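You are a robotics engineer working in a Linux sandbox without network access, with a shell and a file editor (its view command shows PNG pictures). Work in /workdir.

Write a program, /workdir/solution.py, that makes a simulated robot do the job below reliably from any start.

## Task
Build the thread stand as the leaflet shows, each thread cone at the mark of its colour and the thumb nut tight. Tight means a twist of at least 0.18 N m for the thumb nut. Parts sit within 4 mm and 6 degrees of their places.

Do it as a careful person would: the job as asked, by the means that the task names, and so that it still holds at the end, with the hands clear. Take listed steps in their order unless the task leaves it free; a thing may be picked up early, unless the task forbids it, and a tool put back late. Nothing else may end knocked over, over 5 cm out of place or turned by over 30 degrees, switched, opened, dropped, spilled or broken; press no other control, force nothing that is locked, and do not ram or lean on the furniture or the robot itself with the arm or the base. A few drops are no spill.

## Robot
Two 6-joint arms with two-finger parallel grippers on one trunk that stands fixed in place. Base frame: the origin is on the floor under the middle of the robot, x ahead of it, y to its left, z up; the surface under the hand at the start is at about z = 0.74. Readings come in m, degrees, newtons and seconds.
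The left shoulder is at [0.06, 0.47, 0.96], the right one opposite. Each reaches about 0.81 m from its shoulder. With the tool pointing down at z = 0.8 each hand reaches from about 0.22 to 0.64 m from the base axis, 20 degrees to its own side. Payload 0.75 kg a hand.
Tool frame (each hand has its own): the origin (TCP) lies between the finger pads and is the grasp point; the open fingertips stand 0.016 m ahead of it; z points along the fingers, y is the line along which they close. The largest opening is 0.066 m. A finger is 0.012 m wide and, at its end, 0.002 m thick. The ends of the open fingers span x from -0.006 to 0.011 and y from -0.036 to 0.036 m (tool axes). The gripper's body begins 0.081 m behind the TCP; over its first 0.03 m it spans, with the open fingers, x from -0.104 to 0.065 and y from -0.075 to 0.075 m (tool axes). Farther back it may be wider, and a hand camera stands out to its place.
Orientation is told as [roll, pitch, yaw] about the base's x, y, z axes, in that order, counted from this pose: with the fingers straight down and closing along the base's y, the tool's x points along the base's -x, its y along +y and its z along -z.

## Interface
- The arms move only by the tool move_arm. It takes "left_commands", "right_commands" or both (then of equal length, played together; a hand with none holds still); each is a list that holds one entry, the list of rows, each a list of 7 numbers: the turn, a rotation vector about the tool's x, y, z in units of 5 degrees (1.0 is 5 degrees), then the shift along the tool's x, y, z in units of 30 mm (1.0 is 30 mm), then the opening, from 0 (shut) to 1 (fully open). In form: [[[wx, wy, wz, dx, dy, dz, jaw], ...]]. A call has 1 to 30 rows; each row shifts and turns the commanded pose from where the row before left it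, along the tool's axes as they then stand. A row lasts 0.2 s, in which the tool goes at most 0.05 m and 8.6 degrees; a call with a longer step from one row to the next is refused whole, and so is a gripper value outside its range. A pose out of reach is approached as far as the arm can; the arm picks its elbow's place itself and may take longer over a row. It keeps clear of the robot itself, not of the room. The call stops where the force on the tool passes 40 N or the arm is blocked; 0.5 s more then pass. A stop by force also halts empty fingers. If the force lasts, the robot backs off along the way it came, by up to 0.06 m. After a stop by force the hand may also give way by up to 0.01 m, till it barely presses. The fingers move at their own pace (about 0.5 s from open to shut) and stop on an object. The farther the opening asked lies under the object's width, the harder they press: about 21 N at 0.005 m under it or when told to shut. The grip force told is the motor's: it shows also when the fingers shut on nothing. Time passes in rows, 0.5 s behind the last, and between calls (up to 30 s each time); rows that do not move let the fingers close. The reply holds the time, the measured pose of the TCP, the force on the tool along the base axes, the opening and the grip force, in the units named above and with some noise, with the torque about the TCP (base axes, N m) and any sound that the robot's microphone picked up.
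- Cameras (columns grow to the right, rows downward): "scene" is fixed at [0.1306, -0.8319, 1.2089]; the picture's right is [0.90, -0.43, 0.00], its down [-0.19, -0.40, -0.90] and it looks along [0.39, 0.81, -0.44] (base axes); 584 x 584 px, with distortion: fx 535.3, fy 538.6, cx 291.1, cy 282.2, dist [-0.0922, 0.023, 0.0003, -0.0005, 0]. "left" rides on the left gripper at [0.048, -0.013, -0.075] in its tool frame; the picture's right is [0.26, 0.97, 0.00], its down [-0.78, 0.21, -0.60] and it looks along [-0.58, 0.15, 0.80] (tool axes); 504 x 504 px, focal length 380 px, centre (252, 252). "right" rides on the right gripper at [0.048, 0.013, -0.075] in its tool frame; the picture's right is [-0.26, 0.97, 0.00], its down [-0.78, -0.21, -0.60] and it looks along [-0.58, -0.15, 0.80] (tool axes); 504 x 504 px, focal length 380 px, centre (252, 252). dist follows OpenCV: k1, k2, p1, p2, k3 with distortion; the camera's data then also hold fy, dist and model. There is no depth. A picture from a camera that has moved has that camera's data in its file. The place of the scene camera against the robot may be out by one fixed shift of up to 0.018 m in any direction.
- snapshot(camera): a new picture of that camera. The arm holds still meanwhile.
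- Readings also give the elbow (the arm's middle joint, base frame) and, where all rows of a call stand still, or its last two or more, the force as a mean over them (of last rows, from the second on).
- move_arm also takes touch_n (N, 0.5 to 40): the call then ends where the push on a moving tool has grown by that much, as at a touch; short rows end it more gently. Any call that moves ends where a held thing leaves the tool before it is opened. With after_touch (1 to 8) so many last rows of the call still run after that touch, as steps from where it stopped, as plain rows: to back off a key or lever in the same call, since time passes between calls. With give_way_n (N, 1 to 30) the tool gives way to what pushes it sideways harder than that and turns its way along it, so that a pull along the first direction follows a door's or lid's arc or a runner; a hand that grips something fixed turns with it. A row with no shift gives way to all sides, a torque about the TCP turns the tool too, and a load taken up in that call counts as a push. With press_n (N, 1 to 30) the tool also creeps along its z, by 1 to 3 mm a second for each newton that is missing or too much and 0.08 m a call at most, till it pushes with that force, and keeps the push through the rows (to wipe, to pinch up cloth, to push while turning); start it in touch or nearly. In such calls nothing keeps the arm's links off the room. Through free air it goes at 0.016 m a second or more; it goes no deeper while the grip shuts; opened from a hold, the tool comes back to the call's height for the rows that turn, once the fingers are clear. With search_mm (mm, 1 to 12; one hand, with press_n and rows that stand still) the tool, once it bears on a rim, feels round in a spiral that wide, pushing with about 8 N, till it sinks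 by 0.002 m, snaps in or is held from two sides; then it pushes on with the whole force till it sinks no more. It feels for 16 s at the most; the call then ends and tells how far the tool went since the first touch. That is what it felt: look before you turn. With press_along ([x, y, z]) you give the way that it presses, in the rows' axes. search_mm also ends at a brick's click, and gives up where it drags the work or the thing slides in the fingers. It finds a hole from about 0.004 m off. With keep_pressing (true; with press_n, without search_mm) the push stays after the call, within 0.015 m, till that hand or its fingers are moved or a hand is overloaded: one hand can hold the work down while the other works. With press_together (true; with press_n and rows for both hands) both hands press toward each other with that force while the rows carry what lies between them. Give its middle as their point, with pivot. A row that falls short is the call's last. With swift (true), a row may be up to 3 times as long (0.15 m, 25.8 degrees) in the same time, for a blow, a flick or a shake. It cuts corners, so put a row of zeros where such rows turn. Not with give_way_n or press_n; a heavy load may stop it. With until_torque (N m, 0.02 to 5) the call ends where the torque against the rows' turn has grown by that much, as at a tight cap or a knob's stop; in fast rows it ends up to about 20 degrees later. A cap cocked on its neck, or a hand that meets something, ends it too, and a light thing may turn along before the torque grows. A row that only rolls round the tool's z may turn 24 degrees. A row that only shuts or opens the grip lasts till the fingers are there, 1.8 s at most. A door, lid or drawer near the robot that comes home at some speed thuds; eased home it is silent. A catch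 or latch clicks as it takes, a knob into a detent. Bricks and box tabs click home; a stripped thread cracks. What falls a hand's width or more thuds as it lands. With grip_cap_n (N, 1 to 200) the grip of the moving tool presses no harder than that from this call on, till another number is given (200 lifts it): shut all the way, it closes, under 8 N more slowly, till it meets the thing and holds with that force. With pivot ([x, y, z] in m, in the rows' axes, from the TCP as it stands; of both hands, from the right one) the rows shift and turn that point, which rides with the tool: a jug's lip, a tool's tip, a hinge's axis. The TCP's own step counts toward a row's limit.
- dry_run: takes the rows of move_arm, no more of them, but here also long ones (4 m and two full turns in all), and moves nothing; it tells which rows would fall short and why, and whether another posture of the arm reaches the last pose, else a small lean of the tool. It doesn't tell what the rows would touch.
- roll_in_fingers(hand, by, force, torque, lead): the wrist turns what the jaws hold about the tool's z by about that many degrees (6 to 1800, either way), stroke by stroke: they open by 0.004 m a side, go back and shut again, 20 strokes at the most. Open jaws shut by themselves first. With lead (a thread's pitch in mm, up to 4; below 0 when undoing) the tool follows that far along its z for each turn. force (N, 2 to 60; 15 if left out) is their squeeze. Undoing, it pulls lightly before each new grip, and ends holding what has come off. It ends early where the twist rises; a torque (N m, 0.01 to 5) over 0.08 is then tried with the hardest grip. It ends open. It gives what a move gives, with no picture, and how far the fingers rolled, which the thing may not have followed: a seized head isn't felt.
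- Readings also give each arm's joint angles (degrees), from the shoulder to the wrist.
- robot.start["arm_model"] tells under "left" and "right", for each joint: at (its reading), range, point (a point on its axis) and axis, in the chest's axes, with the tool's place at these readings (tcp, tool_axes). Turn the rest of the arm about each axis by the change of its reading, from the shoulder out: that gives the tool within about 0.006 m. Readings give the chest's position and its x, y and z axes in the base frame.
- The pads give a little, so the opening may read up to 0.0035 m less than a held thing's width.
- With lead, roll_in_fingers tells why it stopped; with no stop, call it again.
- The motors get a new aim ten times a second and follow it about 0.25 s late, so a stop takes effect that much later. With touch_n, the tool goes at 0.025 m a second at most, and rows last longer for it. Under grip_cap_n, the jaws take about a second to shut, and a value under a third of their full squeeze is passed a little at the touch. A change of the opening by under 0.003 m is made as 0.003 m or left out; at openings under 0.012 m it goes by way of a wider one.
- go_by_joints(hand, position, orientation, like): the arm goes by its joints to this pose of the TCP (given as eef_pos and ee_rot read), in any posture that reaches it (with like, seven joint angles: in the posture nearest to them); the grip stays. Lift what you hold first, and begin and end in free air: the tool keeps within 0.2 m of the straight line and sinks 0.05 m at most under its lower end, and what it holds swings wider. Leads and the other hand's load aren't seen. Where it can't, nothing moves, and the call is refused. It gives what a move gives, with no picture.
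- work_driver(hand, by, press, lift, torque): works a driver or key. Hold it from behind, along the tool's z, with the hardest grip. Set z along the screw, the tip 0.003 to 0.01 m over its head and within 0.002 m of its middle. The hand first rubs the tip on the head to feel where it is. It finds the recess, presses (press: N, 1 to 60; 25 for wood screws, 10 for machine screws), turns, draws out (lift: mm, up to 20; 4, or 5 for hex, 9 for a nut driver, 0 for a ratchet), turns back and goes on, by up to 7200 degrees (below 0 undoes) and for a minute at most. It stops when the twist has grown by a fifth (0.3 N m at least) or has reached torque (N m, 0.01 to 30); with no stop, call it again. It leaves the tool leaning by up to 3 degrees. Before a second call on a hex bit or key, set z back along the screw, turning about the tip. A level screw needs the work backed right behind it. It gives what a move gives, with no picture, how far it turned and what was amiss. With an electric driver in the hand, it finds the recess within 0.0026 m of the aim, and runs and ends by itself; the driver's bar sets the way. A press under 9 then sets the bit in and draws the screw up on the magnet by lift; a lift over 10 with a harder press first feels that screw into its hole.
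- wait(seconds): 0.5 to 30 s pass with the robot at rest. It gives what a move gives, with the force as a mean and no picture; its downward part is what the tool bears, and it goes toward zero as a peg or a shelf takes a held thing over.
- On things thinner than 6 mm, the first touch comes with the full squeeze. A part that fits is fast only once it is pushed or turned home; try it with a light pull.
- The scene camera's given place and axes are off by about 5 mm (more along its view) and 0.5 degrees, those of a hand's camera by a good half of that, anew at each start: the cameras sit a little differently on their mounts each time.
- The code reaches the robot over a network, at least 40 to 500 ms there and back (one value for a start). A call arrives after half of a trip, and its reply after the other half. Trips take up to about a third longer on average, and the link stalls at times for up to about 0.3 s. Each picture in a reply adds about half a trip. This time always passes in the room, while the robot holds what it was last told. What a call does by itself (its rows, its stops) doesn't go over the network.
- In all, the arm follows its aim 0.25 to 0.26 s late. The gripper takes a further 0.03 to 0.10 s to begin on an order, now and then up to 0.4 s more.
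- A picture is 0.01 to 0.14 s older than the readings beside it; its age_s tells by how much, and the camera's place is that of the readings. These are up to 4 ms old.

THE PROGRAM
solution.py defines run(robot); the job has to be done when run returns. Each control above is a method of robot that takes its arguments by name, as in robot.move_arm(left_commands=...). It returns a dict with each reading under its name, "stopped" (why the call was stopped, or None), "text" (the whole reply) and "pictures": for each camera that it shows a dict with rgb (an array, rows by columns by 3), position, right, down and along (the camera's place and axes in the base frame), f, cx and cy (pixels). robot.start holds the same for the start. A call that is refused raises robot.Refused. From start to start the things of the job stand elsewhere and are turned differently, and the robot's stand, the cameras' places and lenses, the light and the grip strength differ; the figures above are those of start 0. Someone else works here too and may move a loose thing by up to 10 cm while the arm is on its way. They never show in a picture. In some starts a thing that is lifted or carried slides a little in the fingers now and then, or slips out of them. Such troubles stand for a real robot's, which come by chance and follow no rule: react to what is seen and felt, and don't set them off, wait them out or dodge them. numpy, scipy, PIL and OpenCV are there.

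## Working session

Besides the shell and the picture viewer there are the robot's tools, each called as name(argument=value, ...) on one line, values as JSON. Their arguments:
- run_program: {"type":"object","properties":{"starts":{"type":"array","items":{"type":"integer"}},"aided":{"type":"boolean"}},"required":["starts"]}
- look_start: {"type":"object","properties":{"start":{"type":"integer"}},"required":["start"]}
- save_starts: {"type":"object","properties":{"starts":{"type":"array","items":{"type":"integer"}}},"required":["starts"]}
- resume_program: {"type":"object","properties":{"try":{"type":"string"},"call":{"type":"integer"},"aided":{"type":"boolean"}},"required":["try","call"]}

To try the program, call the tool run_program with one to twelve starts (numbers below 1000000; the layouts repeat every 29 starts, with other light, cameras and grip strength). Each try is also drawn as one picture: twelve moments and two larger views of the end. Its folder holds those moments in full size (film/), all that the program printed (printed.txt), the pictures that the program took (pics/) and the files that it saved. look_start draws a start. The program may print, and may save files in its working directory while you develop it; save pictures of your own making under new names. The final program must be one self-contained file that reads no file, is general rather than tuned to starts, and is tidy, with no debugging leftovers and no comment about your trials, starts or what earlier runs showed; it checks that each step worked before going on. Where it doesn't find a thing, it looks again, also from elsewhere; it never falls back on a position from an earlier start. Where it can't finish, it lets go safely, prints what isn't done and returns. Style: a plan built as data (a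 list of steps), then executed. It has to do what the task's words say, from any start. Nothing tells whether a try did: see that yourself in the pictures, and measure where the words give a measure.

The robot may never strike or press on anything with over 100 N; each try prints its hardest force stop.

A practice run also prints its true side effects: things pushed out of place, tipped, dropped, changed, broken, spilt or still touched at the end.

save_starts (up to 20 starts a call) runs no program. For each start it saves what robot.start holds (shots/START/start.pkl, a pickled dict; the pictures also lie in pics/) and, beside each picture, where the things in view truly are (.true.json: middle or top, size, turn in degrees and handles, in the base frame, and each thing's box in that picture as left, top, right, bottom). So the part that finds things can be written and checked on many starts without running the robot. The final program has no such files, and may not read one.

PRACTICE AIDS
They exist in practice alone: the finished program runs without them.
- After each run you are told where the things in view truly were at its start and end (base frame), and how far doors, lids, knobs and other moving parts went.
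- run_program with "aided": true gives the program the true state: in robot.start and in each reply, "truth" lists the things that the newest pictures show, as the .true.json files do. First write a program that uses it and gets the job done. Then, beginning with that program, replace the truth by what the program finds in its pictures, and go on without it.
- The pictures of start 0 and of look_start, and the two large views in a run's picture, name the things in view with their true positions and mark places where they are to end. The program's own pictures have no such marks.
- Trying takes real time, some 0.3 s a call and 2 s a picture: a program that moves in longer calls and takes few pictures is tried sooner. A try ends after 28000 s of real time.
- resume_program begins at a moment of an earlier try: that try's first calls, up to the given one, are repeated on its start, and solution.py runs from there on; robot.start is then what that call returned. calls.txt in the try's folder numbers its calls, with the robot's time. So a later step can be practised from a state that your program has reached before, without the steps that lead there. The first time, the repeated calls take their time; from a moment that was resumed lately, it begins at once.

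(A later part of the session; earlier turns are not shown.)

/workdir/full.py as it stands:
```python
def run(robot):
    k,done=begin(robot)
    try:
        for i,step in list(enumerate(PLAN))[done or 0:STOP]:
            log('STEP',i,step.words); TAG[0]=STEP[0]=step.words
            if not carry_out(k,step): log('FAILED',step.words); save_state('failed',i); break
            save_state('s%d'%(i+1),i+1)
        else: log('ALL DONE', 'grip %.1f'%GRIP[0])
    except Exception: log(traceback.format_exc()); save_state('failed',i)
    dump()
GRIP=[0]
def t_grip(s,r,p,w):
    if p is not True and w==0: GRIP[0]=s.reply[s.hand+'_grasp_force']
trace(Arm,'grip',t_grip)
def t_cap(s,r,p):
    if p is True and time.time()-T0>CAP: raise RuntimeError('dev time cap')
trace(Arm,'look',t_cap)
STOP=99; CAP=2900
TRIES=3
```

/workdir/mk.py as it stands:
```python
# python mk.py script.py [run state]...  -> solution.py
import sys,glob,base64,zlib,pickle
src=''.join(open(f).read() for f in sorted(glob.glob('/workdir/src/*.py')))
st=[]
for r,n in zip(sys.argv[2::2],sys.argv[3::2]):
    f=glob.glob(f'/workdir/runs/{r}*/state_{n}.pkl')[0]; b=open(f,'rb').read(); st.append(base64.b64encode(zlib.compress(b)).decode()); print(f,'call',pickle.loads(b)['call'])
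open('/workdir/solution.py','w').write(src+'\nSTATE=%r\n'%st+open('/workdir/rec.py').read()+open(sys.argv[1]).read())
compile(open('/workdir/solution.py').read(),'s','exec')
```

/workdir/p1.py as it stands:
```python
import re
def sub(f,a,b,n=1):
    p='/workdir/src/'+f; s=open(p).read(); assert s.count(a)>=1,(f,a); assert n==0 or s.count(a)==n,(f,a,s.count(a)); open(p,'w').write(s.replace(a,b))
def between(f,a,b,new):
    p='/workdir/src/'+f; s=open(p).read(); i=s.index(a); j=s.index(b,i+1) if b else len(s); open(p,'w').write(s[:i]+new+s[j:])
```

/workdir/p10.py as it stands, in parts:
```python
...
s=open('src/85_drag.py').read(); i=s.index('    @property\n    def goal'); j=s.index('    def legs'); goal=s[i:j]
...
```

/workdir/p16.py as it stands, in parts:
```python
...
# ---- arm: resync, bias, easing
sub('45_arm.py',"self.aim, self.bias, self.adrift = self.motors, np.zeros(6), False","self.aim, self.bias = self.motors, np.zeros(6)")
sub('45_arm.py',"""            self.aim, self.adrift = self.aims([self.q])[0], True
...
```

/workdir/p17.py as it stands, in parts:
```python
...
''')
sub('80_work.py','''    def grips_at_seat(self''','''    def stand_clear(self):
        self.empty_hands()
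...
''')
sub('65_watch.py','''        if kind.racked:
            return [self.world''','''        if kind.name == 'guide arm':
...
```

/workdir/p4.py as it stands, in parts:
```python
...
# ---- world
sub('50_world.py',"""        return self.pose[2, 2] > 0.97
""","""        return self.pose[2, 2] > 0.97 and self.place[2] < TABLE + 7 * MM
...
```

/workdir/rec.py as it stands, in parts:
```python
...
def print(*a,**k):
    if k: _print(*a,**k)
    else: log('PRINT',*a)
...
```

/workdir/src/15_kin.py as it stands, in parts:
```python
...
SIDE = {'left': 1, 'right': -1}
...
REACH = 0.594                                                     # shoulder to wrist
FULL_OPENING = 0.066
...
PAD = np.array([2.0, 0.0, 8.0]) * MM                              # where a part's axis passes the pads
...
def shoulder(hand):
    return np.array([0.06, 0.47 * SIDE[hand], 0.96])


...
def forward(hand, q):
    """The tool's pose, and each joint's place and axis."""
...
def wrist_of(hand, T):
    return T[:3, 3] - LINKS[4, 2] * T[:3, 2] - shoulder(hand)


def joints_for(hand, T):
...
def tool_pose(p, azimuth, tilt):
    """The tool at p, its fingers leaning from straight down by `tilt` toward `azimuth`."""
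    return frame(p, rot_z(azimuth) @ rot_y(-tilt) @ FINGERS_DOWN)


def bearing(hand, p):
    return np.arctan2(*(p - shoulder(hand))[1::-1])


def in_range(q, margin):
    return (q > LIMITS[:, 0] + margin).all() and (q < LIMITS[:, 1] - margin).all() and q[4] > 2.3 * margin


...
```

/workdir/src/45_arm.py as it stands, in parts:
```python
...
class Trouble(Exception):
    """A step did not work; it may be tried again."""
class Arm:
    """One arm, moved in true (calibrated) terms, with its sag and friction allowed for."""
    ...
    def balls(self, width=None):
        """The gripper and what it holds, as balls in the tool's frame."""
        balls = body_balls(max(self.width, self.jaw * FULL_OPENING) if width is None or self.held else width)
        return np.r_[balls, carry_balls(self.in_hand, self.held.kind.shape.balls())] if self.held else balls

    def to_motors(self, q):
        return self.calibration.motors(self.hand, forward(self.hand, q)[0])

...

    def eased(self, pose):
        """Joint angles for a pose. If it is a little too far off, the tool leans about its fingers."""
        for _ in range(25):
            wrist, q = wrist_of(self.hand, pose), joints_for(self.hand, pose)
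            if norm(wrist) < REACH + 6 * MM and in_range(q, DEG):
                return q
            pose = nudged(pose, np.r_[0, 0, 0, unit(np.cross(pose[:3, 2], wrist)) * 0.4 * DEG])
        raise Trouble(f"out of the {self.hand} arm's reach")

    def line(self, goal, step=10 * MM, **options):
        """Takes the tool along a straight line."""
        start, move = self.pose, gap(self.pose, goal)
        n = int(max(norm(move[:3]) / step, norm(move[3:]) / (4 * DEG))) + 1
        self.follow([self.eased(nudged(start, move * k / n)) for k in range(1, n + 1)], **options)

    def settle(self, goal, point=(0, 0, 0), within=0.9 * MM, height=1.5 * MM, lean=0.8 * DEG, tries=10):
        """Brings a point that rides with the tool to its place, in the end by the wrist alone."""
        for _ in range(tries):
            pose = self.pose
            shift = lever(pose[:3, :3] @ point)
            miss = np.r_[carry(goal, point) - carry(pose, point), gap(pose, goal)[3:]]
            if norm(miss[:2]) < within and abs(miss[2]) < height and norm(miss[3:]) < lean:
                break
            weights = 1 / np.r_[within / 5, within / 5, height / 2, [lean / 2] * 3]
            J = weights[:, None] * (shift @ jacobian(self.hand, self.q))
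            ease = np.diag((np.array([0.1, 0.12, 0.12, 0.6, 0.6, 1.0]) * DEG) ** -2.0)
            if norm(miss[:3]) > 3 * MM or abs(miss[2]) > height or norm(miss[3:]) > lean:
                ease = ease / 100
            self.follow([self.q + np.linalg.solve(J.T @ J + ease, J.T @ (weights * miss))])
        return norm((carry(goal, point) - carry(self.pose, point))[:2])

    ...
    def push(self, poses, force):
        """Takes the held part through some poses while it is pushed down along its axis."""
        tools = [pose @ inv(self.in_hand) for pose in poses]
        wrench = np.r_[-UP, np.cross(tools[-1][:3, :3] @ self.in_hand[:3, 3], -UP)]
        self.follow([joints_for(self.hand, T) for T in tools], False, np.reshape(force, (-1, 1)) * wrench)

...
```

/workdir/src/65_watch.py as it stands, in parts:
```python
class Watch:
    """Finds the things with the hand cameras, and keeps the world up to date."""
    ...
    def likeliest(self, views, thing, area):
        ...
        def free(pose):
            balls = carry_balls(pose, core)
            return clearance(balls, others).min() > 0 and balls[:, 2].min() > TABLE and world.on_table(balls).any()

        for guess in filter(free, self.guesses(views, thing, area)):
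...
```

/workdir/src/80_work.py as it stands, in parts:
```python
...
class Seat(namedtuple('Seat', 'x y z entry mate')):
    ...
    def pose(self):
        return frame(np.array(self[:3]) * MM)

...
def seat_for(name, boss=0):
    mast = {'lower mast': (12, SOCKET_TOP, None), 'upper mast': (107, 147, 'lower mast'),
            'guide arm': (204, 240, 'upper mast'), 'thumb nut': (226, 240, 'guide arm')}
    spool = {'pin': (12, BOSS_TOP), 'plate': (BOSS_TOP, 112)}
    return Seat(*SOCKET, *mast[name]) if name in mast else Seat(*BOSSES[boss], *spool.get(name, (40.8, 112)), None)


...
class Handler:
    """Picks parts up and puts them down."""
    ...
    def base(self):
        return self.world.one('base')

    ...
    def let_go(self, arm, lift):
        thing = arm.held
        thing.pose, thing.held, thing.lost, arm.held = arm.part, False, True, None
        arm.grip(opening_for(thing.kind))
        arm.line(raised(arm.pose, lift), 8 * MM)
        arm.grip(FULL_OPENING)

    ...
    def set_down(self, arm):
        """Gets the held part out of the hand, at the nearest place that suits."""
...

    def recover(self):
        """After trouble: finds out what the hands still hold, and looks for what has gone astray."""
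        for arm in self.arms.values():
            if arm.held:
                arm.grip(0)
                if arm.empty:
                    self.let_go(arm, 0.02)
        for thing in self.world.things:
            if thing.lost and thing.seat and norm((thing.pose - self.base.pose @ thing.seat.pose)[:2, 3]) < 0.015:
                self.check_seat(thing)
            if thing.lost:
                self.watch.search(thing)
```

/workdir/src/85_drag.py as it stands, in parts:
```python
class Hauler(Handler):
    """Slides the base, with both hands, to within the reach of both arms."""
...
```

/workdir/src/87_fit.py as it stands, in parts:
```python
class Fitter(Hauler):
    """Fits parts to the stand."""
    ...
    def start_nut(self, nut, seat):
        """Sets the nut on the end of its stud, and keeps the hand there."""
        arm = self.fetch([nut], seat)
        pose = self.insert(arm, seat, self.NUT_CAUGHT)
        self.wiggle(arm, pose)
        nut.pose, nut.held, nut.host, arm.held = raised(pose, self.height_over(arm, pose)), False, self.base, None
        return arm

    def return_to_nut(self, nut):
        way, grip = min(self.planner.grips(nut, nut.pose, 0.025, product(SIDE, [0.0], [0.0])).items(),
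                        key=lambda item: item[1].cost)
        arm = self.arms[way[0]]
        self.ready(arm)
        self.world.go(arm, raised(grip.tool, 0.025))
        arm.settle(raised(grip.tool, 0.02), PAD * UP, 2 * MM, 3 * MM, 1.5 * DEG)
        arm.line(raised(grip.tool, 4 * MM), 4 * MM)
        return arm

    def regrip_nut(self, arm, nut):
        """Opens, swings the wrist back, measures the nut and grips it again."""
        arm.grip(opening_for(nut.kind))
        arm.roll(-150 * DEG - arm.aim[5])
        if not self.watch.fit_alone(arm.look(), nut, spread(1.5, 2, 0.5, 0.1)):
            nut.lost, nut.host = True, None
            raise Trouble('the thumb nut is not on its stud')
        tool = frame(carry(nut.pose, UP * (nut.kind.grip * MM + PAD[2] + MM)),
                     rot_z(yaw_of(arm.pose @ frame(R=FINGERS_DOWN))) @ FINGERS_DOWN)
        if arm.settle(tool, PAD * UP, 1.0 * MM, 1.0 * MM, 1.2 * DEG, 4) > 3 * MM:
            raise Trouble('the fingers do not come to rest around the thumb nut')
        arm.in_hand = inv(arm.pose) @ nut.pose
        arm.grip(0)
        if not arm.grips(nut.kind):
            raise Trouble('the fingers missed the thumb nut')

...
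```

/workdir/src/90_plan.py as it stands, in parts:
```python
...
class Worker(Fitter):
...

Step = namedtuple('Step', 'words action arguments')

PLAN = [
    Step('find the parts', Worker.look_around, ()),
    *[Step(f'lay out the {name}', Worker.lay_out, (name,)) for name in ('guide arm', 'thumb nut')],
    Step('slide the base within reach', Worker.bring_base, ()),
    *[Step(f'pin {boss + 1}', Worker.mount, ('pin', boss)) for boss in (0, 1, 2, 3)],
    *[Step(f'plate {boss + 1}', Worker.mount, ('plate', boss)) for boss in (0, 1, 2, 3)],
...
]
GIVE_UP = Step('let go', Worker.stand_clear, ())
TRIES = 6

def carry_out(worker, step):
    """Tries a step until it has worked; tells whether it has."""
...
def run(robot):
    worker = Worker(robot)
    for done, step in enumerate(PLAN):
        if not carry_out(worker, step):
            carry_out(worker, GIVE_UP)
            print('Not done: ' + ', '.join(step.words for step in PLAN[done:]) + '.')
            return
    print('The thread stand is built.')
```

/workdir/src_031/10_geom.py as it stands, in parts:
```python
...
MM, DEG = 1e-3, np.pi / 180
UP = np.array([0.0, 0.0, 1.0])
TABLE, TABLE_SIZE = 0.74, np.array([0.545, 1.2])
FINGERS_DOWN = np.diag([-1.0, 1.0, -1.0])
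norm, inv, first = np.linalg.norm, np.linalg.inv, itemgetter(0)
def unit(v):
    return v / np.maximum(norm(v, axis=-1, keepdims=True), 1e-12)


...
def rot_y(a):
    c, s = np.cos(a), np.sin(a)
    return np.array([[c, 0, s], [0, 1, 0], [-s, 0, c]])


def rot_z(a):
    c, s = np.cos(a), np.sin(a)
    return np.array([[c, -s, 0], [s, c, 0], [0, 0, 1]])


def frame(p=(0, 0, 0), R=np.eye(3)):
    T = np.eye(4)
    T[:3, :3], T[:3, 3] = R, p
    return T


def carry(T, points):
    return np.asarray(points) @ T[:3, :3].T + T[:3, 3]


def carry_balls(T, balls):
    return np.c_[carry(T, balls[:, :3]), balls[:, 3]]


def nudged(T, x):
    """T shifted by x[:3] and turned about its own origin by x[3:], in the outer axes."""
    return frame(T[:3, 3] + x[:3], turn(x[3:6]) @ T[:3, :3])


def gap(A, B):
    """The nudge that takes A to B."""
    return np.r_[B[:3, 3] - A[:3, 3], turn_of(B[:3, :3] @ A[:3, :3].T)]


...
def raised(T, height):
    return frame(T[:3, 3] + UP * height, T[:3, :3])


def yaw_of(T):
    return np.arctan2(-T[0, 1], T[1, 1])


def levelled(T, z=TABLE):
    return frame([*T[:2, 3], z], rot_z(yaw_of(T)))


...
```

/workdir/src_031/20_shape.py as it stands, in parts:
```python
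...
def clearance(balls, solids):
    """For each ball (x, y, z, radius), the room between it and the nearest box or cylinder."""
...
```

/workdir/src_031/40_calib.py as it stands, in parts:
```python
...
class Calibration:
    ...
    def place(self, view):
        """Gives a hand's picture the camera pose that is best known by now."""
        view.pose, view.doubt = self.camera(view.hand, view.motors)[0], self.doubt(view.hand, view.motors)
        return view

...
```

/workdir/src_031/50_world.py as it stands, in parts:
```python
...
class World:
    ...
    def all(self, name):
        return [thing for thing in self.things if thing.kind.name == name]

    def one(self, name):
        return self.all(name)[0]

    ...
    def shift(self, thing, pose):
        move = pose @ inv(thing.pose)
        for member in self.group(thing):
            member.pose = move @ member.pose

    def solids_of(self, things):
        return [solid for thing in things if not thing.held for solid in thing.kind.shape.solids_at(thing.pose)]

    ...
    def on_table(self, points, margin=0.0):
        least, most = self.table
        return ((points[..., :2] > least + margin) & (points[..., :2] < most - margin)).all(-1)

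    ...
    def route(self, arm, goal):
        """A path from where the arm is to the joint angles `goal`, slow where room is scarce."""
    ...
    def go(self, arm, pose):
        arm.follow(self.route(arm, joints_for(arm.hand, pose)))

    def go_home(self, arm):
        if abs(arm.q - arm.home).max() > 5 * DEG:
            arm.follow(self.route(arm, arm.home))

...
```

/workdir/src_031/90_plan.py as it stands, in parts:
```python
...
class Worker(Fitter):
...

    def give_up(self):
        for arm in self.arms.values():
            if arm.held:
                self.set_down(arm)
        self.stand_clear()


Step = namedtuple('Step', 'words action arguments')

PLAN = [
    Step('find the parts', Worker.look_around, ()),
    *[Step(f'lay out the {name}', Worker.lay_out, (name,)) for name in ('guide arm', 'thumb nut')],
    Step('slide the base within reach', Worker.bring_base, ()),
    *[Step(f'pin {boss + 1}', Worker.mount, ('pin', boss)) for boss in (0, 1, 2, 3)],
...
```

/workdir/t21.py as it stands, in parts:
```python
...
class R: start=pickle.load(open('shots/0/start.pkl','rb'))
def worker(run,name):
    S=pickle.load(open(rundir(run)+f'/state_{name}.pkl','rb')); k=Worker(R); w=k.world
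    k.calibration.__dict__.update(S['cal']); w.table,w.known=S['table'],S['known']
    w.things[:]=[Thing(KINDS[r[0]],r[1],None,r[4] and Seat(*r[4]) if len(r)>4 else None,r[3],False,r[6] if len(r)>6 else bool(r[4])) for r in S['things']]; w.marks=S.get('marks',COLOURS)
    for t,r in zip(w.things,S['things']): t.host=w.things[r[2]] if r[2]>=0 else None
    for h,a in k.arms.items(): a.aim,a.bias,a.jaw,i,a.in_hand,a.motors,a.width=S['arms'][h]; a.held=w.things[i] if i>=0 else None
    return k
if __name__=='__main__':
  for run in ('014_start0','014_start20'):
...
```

```bash
cd /workdir; cat > p18.py <<'EOF'
from p1 import *
sub('65_watch.py','''            return clearance(balls, others).min() > 0 and balls[:, 2].min() > TABLE and world.on_table(balls).any()
''','''            room = clearance(np.r_[balls, [[*pose[:3, 3], 0]]], others).min()
            return room > 0 and balls[:, 2].min() > TABLE and world.on_table(balls).any()
''')
EOF
python p18.py
cat > mock.py <<'EOF'
"""kinematic mock of the plan, with noise and chaos"""
from dev import *
import dev,t21,traceback
from t21 import worker
EV=[]; VERB=[False]; RNG=[np.random.default_rng(0)]; NOISE=[0]; CHAOS=[0]
def ev(*a):
    EV.append(' '.join(map(str,a)))
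    if VERB[0]: print('   ',EV[-1],flush=True)
def rn(*s): return RNG[0].normal(size=len(s))*np.array(s)*NOISE[0]
def follow(s,path,free=True,wrench=None):
    k=K[0]; s.motors=s.to_motors(path[-1]); s.aim=s.motors
    if not in_range(path[-1],1*DEG) or norm(wrist_of(s.hand,forward(s.hand,path[-1])[0]))>.604: ev('RANGE',path[-1]/DEG)
    if CHAOS[0] and len(path)>2 and RNG[0].random()<CHAOS[0]:
        s.motors=s.aim=s.to_motors(path[len(path)//2]); ev('chaos stop'); raise Trouble('chaos')
def grip(s,width):
    s.jaw=float(np.clip(width/FULL_OPENING,0,1)); s.width=width
    if width and s.held: ev('PRINT jaws opened on',s.held.kind.name)
    if width==0:
        p=carry(s.pose,PAD); w=K[0].world
        t=min((t for t in w.things if t.kind.width),key=lambda t:norm(carry(t.pose,UP*t.kind.grip*MM)-p)) if not s.held else s.held
        s.width=(t.kind.width-1.2)*MM if s.held or norm(carry(t.pose,UP*t.kind.grip*MM)-p)<.035 and not 'boss' in TAG else .0225
TAG=[]
_tb=Hauler.take_boss
def tb(s,*a):
    TAG.append('boss')
    try: return _tb(s,*a)
    finally: TAG.clear()
Hauler.take_boss=tb
def settle(s,goal,*a,**k): s.follow([joints_for(s.hand,goal)]); return 0
Arm.follow,Arm.grip,Arm.settle,Arm.look,Arm.renew=follow,grip,settle,lambda s:None,lambda s:None
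_ready=Handler.ready
def ready(s,arm):
    if arm.held: ev('PRINT ready while holding')
    _ready(s,arm)
Handler.ready=ready
def fit(s,view,thing,*a):
    if thing.upright: s.world.shift(thing,nudged(levelled(thing.pose),np.r_[rn(1.5,1.5,0)*MM,rn(0,0,.5)*DEG]*(.3 if thing.kind.name=='base' else 1)))
    return True
Watch.fit=fit; Watch.fit_alone=lambda *a:True
def fit_held(s,v,arm):
    if not hasattr(arm.held,'n') or arm.held.n!=len([e for e in EV if e[:4]=='pick']):
        arm.held.n=len([e for e in EV if e[:4]=='pick'])
        arm.in_hand=frame(PAD,rot_y(rn(3)[0]*DEG))@frame(-PAD)@arm.in_hand@frame(UP*-abs(rn(3)[0])*MM)
    arm.held.pose=arm.part; return True
Watch.fit_held=fit_held; Watch.calibrate=lambda *a:None
def search(s,t): t.lost=False; ev('search',t.kind.name)
Watch.search=search
def drag(s,way):
    end=way[-1] if RNG[0].random()>.25*NOISE[0] else way[len(way)//2]
    for h,a in s.arms.items(): a.follow([joints_for(h,end@inv(way[0])@a.pose)])
    s.world.shift(s.base,nudged(end,np.r_[rn(4,4,0)*MM,rn(0,0,2.5)*DEG])); ev('drag',(s.base.place/MM).round())
Hauler.drag=drag
def sink(s,arm,pose,start,end): arm.line(raised(pose,end)@inv(arm.in_hand))
Fitter.sink=sink
def screw(s,name):
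    nut=s.world.one(name)
    if not nut.host:
        arm=s.start_nut(nut,seat_for(name)); arm.line(raised(arm.pose,.025))
    s.return_to_nut(nut)
for i,st in enumerate(PLAN):
    if st.words=='thumb nut': PLAN[i]=st._replace(action=screw)
_pick=Handler.pick
def pick(s,thing,way,tool):
    ev('pick',thing.kind.name,way[0][0],round(way[1]/DEG),(thing.place[:2]/MM).round()); return _pick(s,thing,way,tool)
Handler.pick=pick
_put=Handler.put_down
def put(s,arm,pose): ev('put',(pose[:2,3]/MM).round()); return _put(s,arm,pose)
Handler.put_down=put
K=[None]
class Ref(Exception): pass
t21.R.Refused=Ref
dev.print=lambda *a,**k: ev('PRINT',*a) if not k else __builtins__.print(*a,**k) if hasattr(__builtins__,'print') else __builtins__['print'](*a,**k)
def play(k,first=1,label='',last=99):
    K[0]=k; EV.clear(); t0=time.time(); ok=True; dev.TRIES=6 if CHAOS[0] else 3
    for a in k.arms.values(): a.motors=a.aim=a.home.copy() if not a.held else a.motors
    for st in PLAN[first:last]:
        try: ok=carry_out(k,st)
        except Exception: ev('PRINT',traceback.format_exc()); ok=False
        if not ok: break
    picks=[e.split() for e in EV if e.startswith('pick')]
    steep=[e[5:] for e in EV if e.startswith('pick') and int(e.split('[')[0].split()[-1])>35]
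    print(label,'OK' if ok else 'FAILED '+st.words,'%.0fs'%(time.time()-t0),'picks',len(picks),'steep',steep,sorted(set(e for e in EV if e[:5] in('PRINT','RANGE') and not e.endswith('chaos'))),flush=True)
    return ok
def shuffle(k,rng):
    w=k.world; w.things[0].pose=nudged(w.things[0].pose,np.r_[rng.uniform(-.01,.01,2),0,0,0,rng.uniform(-4,4)*DEG])
    for t in w.things:
        if t.loose:
            for _ in range(300):
                p=frame(t.place+np.r_[rng.uniform(-.12,.12,2),0],rot_z(yaw_of(t.pose)+rng.uniform(-.5,.5)))
                b=carry_balls(p,t.kind.shape.balls(0))
                if w.on_table(b,.01).all() and clearance(b,w.solids_of([o for o in w.things if o is not t])).min()>.015 and min(norm((p[:3,3]-shoulder(h))[:2]) for h in SIDE)<.66: t.pose=p; break
if __name__=='__main__':
    np.set_printoptions(precision=1); seed0=0
    for a in sys.argv[1:]:
        if a=='-v': VERB[0]=True; continue
        if a[:2]=='-n': NOISE[0]=1; seed0=int(a[2:] or 0); continue
        if a=='-c': CHAOS[0]=.02; continue
        run,_,seed=a.partition(':'); k=worker(run,'s1'); RNG[0]=np.random.default_rng(seed0)
        if seed: shuffle(k,np.random.default_rng(int(seed)))
        play(k,1,a)
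EOF
ls -d runs/*/state_s1.pkl | sed 's/runs\///; s/\/state.*//' | tr '\n' ' '
```

```text
026_start2 027_start1 027_start10 027_start11 027_start3 027_start4 027_start5 027_start6 027_start7 029_start12 029_start14 029_start15 029_start18 029_start19 029_start21 029_start22 029_start23 029_start24 031_start12 031_start13 031_start14 031_start15 031_start16 031_start17 031_start20 031_start21 031_start23 031_start25 
```

```bash
cd /workdir; export OMP_NUM_THREADS=1 OPENBLAS_NUM_THREADS=1
(timeout 560 python mock.py -n1 027_start1 027_start10 027_start11 027_start3 027_start4 027_start5 027_start6 027_start7 029_start18 029_start19 > a.txt 2>&1 &
timeout 560 python mock.py -n1 029_start22 029_start24 031_start12 031_start13 031_start14 031_start15 031_start16 031_start17 031_start20 031_start21 031_start23 031_start25 > b.txt 2>&1; wait); cat a.txt b.txt | cut -c1-330
```

```text
027_start1 OK 48s picks 25 steep [] []
027_start10 OK 42s picks 24 steep [] []
027_start11 OK 73s picks 26 steep [] ['PRINT holder 4: the holder cannot be brought to its place as it is held']
027_start3 OK 67s picks 24 steep [] []
027_start4 FAILED thumb nut 39s picks 22 steep [] ['PRINT Traceback (most recent call last):\n  File "/workdir/mock.py", line 77, in play\n    try: ok=carry_out(k,st)\n            ~~~~~~~~~^^^^^^\n  File "/workdir/src/90_plan.py", line 49, in carry_out\n    step.action(worker, *step.arguments)\n    ~~~~~~~~~~~^^^^^^^^^^^^^^^^^^^
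027_start5 OK 46s picks 23 steep [] []
027_start6 OK 70s picks 22 steep [] ['RANGE [ 66.   64.4  16.6   9.2  94.8 -65. ]', 'RANGE [ 66.2  63.5  19.9   8.8  92.7 -65.4]']
027_start7 OK 79s picks 24 steep [] []
029_start18 OK 71s picks 24 steep [] []
029_start22 OK 51s picks 25 steep [] []
029_start24 OK 57s picks 24 steep [] []
031_start12 OK 55s picks 23 steep [] []
031_start13 OK 63s picks 29 steep [] []
031_start14 OK 42s picks 24 steep ['holder l 42 [745. 365.]'] []
031_start15 OK 64s picks 26 steep [] []
031_start16 OK 63s picks 24 steep ['plate r 42 [ 716. -255.]'] []
031_start17 OK 62s picks 22 steep [] ['RANGE [-64.9  62.9  20.1 -16.8  86.1  57.1]']
```

```bash
cd /workdir; export OMP_NUM_THREADS=1 OPENBLAS_NUM_THREADS=1
(timeout 560 python mock.py -v -n1 027_start4 027_start6 031_start17 > a.txt 2>&1 &
timeout 560 python mock.py -n1 029_start19 031_start20 031_start21 031_start23 031_start25 > b.txt 2>&1; wait); grep -B2 -A1 "RANGE\|drag" a.txt | cut -c1-150; grep -A22 "PRINT Trace" a.txt | head -24 | cut -c1-150;  cat b.txt | cut -c1-330
```

```text
    pick plate r 0 [ 318. -167.]
    put [ 598. -434.]
    drag [287.  31. 740.]
    drag [290.   7. 740.]
    drag [291.  -6. 740.]
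    pick pin r 10 [ 498. -171.]
--
    pick holder l 0 [228. 100.]
    put [366. 534.]
    drag [287.  66. 740.]
    drag [289.  24. 740.]
    drag [291.   3. 740.]
    drag [287. -16. 740.]
    pick pin r 10 [ 502. -167.]
--
    pick pin r 10 [ 500. -275.]
    pick plate r 10 [ 422. -266.]
    RANGE [ 66.   64.4  16.6   9.2  94.8 -65. ]
    RANGE [ 66.2  63.5  19.9   8.8  92.7 -65.4]
    pick plate r 0 [ 425. -148.]
--
    pick guide arm r 0 [ 427. -426.]
    pick thumb nut r 10 [ 568. -365.]
027_start6 OK 69s picks 22 steep [] ['RANGE [ 66.   64.4  16.6   9.2  94.8 -65. ]', 'RANGE [ 66.2  63.5  19.9   8.8  92.7 -65.4]']
    pick guide arm r 0 [321.  41.]
--
    pick plate r 10 [ 253. -177.]
    put [ 568. -460.]
    drag [287.  20. 740.]
    drag [290.   1. 740.]
    drag [291. -12. 740.]
    pick pin r 10 [ 487. -177.]
--
    pick plate r 10 [ 275. -409.]
    pick holder l 20 [417. 435.]
    RANGE [-64.9  62.9  20.1 -16.8  86.1  57.1]
    pick holder l 0 [285. 398.]
--
    pick guide arm r 0 [ 359. -460.]
    pick thumb nut r 10 [ 602. -368.]
031_start17 OK 61s picks 22 steep [] ['RANGE [-64.9  62.9  20.1 -16.8  86.1  57.1]']
    PRINT Traceback (most recent call last):
  File "/workdir/mock.py", line 77, in play
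    try: ok=carry_out(k,st)
            ~~~~~~~~~^^^^^^
  File "/workdir/src/90_plan.py", line 49, in carry_out
    step.action(worker, *step.arguments)
    ~~~~~~~~~~~^^^^^^^^^^^^^^^^^^^^^^^^^
  File "/workdir/mock.py", line 59, in screw
    s.return_to_nut(nut)
    ~~~~~~~~~~~~~~~^^^^^
  File "/workdir/src/87_fit.py", line 125, in return_to_nut
    way, grip = min(self.planner.grips(nut, nut.pose, 0.025, product(SIDE, [0.0], [0.0])).items(),
                ~~~^^^^^^^^^^^^^^^^^^^^^^^^^^^^^^^^^^^^^^^^^^^^^^^^^^^^^^^^^^^^^^^^^^^^^^^^^^^^^^^
                    key=lambda item: item[1].cost)
                    ^^^^^^^^^^^^^^^^^^^^^^^^^^^^^^
ValueError: min() iterable argument is empty

027_start4 FAILED thumb nut 71s picks 22 steep [] ['PRINT Traceback (most recent call last):\n  File "/workdir/mock.py", line 77, in play\n    try: ok
    pick guide arm r 0 [328.  43.]
    put [ 426. -426.]
    pick holder l 0 [228. 100.]
    put [366. 534.]
    drag [287.  66. 740.]
    drag [289.  24. 740.]
029_start19 OK 78s picks 26 steep [] []
031_start20 OK 104s picks 33 steep ['pin r 42 [ 683. -227.]'] ['PRINT cone 2: the orange cone cannot be brought to its place as it is held']
031_start21 OK 92s picks 27 steep [] ['PRINT holder 4: the holder cannot be brought to its place as it is held']
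031_start23 OK 79s picks 32 steep [] []
031_start25 OK 74s picks 26 steep [] []
```

```bash
cd /workdir; cat > p19.py <<'EOF'
from p1 import *
between('45_arm.py','    def eased(self, pose):','    def settle(','''    def eased(self, pose):
        """Joint angles for a pose. If it is a little too far off, the tool leans about the foot of what it holds."""
        pivot = frame(self.in_hand[:3, 3] if self.held else PAD)
        for _ in range(25):
            wrist, q = wrist_of(self.hand, pose), joints_for(self.hand, pose)
            if norm(wrist) < REACH + 6 * MM and in_range(q, DEG):
                return q
            pose = nudged(pose @ pivot, np.r_[0, 0, 0, unit(np.cross(pose[:3, 2], wrist)) * 0.4 * DEG]) @ inv(pivot)
        raise Trouble(f"out of the {self.hand} arm's reach")

    def line(self, goal, step=10 * MM, **options):
        """Takes the tool along a straight line."""
        start, move = self.pose, gap(self.pose, goal)
        n = int(max(norm(move[:3]) / step, norm(move[3:]) / (4 * DEG))) + 1
        self.follow([self.eased(nudged(start, move * k / n)) for k in range(1, n + 1)], **options)

''')
sub('45_arm.py','''        for _ in range(tries):
            pose = self.pose
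''','''        goal = forward(self.hand, self.eased(goal))[0]
        for _ in range(tries):
            pose = self.pose
''')
sub('45_arm.py','self.follow([joints_for(self.hand, T) for T in tools], False,','self.follow([self.eased(tool) for tool in tools], False,')
sub('50_world.py','arm.follow(self.route(arm, joints_for(arm.hand, pose)))','arm.follow(self.route(arm, arm.eased(pose)))')
between('87_fit.py','    def return_to_nut(','    def regrip_nut','''    def return_to_nut(self, nut):
        arm = self.arms['right']
        tool = self.tool_on_nut(nut, bearing(arm.hand, nut.place))
        self.ready(arm)
        self.world.go(arm, raised(tool, 0.025))
        arm.settle(raised(tool, 0.02), PAD * UP, 2 * MM, 3 * MM, 1.5 * DEG)
        arm.line(raised(tool, 3 * MM), 4 * MM)
        return arm

    @staticmethod
    def tool_on_nut(nut, azimuth):
        return tool_pose(carry(nut.pose, UP * (nut.kind.grip * MM + PAD[2] + MM)), azimuth, 0)

''')
between('87_fit.py','        tool = frame(carry(nut.pose, UP * (nut','        if arm.settle(tool','''        tool = self.tool_on_nut(nut, yaw_of(arm.pose))
''')
between('90_plan.py','\nStep = namedtuple','PLAN = [','''    def give_up(self):
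        """Puts down what is held and draws the hands back, as far as that goes."""
        for arm, _ in product(self.arms.values(), range(3)):
            with suppress(Trouble, self.robot.Refused):
                self.check_grip(arm)
                if arm.held:
                    self.set_down(arm)
                self.world.go_home(arm)


Step = namedtuple('Step', 'words action arguments')

''')
sub('90_plan.py',"GIVE_UP = Step('let go', Worker.stand_clear, ())\n",'')
sub('90_plan.py','carry_out(worker, GIVE_UP)','worker.give_up()')
sub('80_work.py','''    def recover(self):
        """After trouble: finds out what the hands still hold, and looks for what has gone astray."""
        for arm in self.arms.values():
            if arm.held:
                arm.grip(0)
                if arm.empty:
                    self.let_go(arm, 0.02)
''','''    def check_grip(self, arm):
        if arm.held:
            arm.grip(0)
            if arm.empty:
                self.let_go(arm, 0.02)

    def recover(self):
        """After trouble: finds out what the hands still hold, and looks for what has gone astray."""
        for arm in self.arms.values():
            self.check_grip(arm)
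''')
EOF
python p19.py; sed -i 's/def settle(s,goal,\*a,\*\*k): s.follow(\[joints_for(s.hand,goal)\])/def settle(s,goal,*a,**k): s.follow([s.eased(goal)])/' mock.py
python - <<'EOF'
from dev import *
T=tool_pose([.3,0,1],.4,0); print(yaw_of(T), yaw_of(T@frame(R=FINGERS_DOWN)))
EOF
export OMP_NUM_THREADS=1 OPENBLAS_NUM_THREADS=1
(timeout 560 python mock.py -n1 027_start4 027_start6 031_start17 > a.txt 2>&1 &
timeout 560 python mock.py -n2 -c 031_start20 031_start21 031_start23 > b.txt 2>&1; wait); cat a.txt b.txt | cut -c1-600; sed -n 1,35p src/90_plan.py
```

```text
0.4 0.4
027_start4 OK 60s picks 22 steep [] []
027_start6 OK 60s picks 22 steep [] []
031_start17 OK 46s picks 22 steep [] []
031_start20 OK 87s picks 31 steep ['pin r 42 [ 683. -227.]', 'green cone l 42 [689. 440.]'] []
031_start21 OK 76s picks 26 steep [] []
031_start23 OK 101s picks 34 steep [] []


# ------------------------------------------------------------------ the job

class Worker(Fitter):
    def look_around(self):
        for arm in self.arms.values():
            arm.go_by_joints(arm.home)
        for arm in self.arms.values():
            self.watch.calibrate(arm, 6)
        self.watch.survey()

    def lay_out(self, name):
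        """Passes a part to the right hand while the table between the arms is still free."""
        thing = self.world.one(name)
        self.empty_hands()
        for _ in range(4):
            if thing.place[1] < -0.15 or norm((thing.place - shoulder('right'))[:2]) < 0.64:
                return
            self.set_aside([thing])
        raise Trouble(f'the {name} cannot be passed to the right hand')

    def give_up(self):
        """Puts down what is held and draws the hands back, as far as that goes."""
        for arm, _ in product(self.arms.values(), range(3)):
            with suppress(Trouble, self.robot.Refused):
                self.check_grip(arm)
                if arm.held:
                    self.set_down(arm)
                self.world.go_home(arm)


Step = namedtuple('Step', 'words action arguments')

PLAN = [
```

```bash
cd /workdir; sed -i 's/^TRIES=3/TRIES=5/; s/CAP=2900/CAP=3200/' full.py; python mk.py full.py; rm -rf src_033; cp -r src src_033
```

```text
(no output)
```

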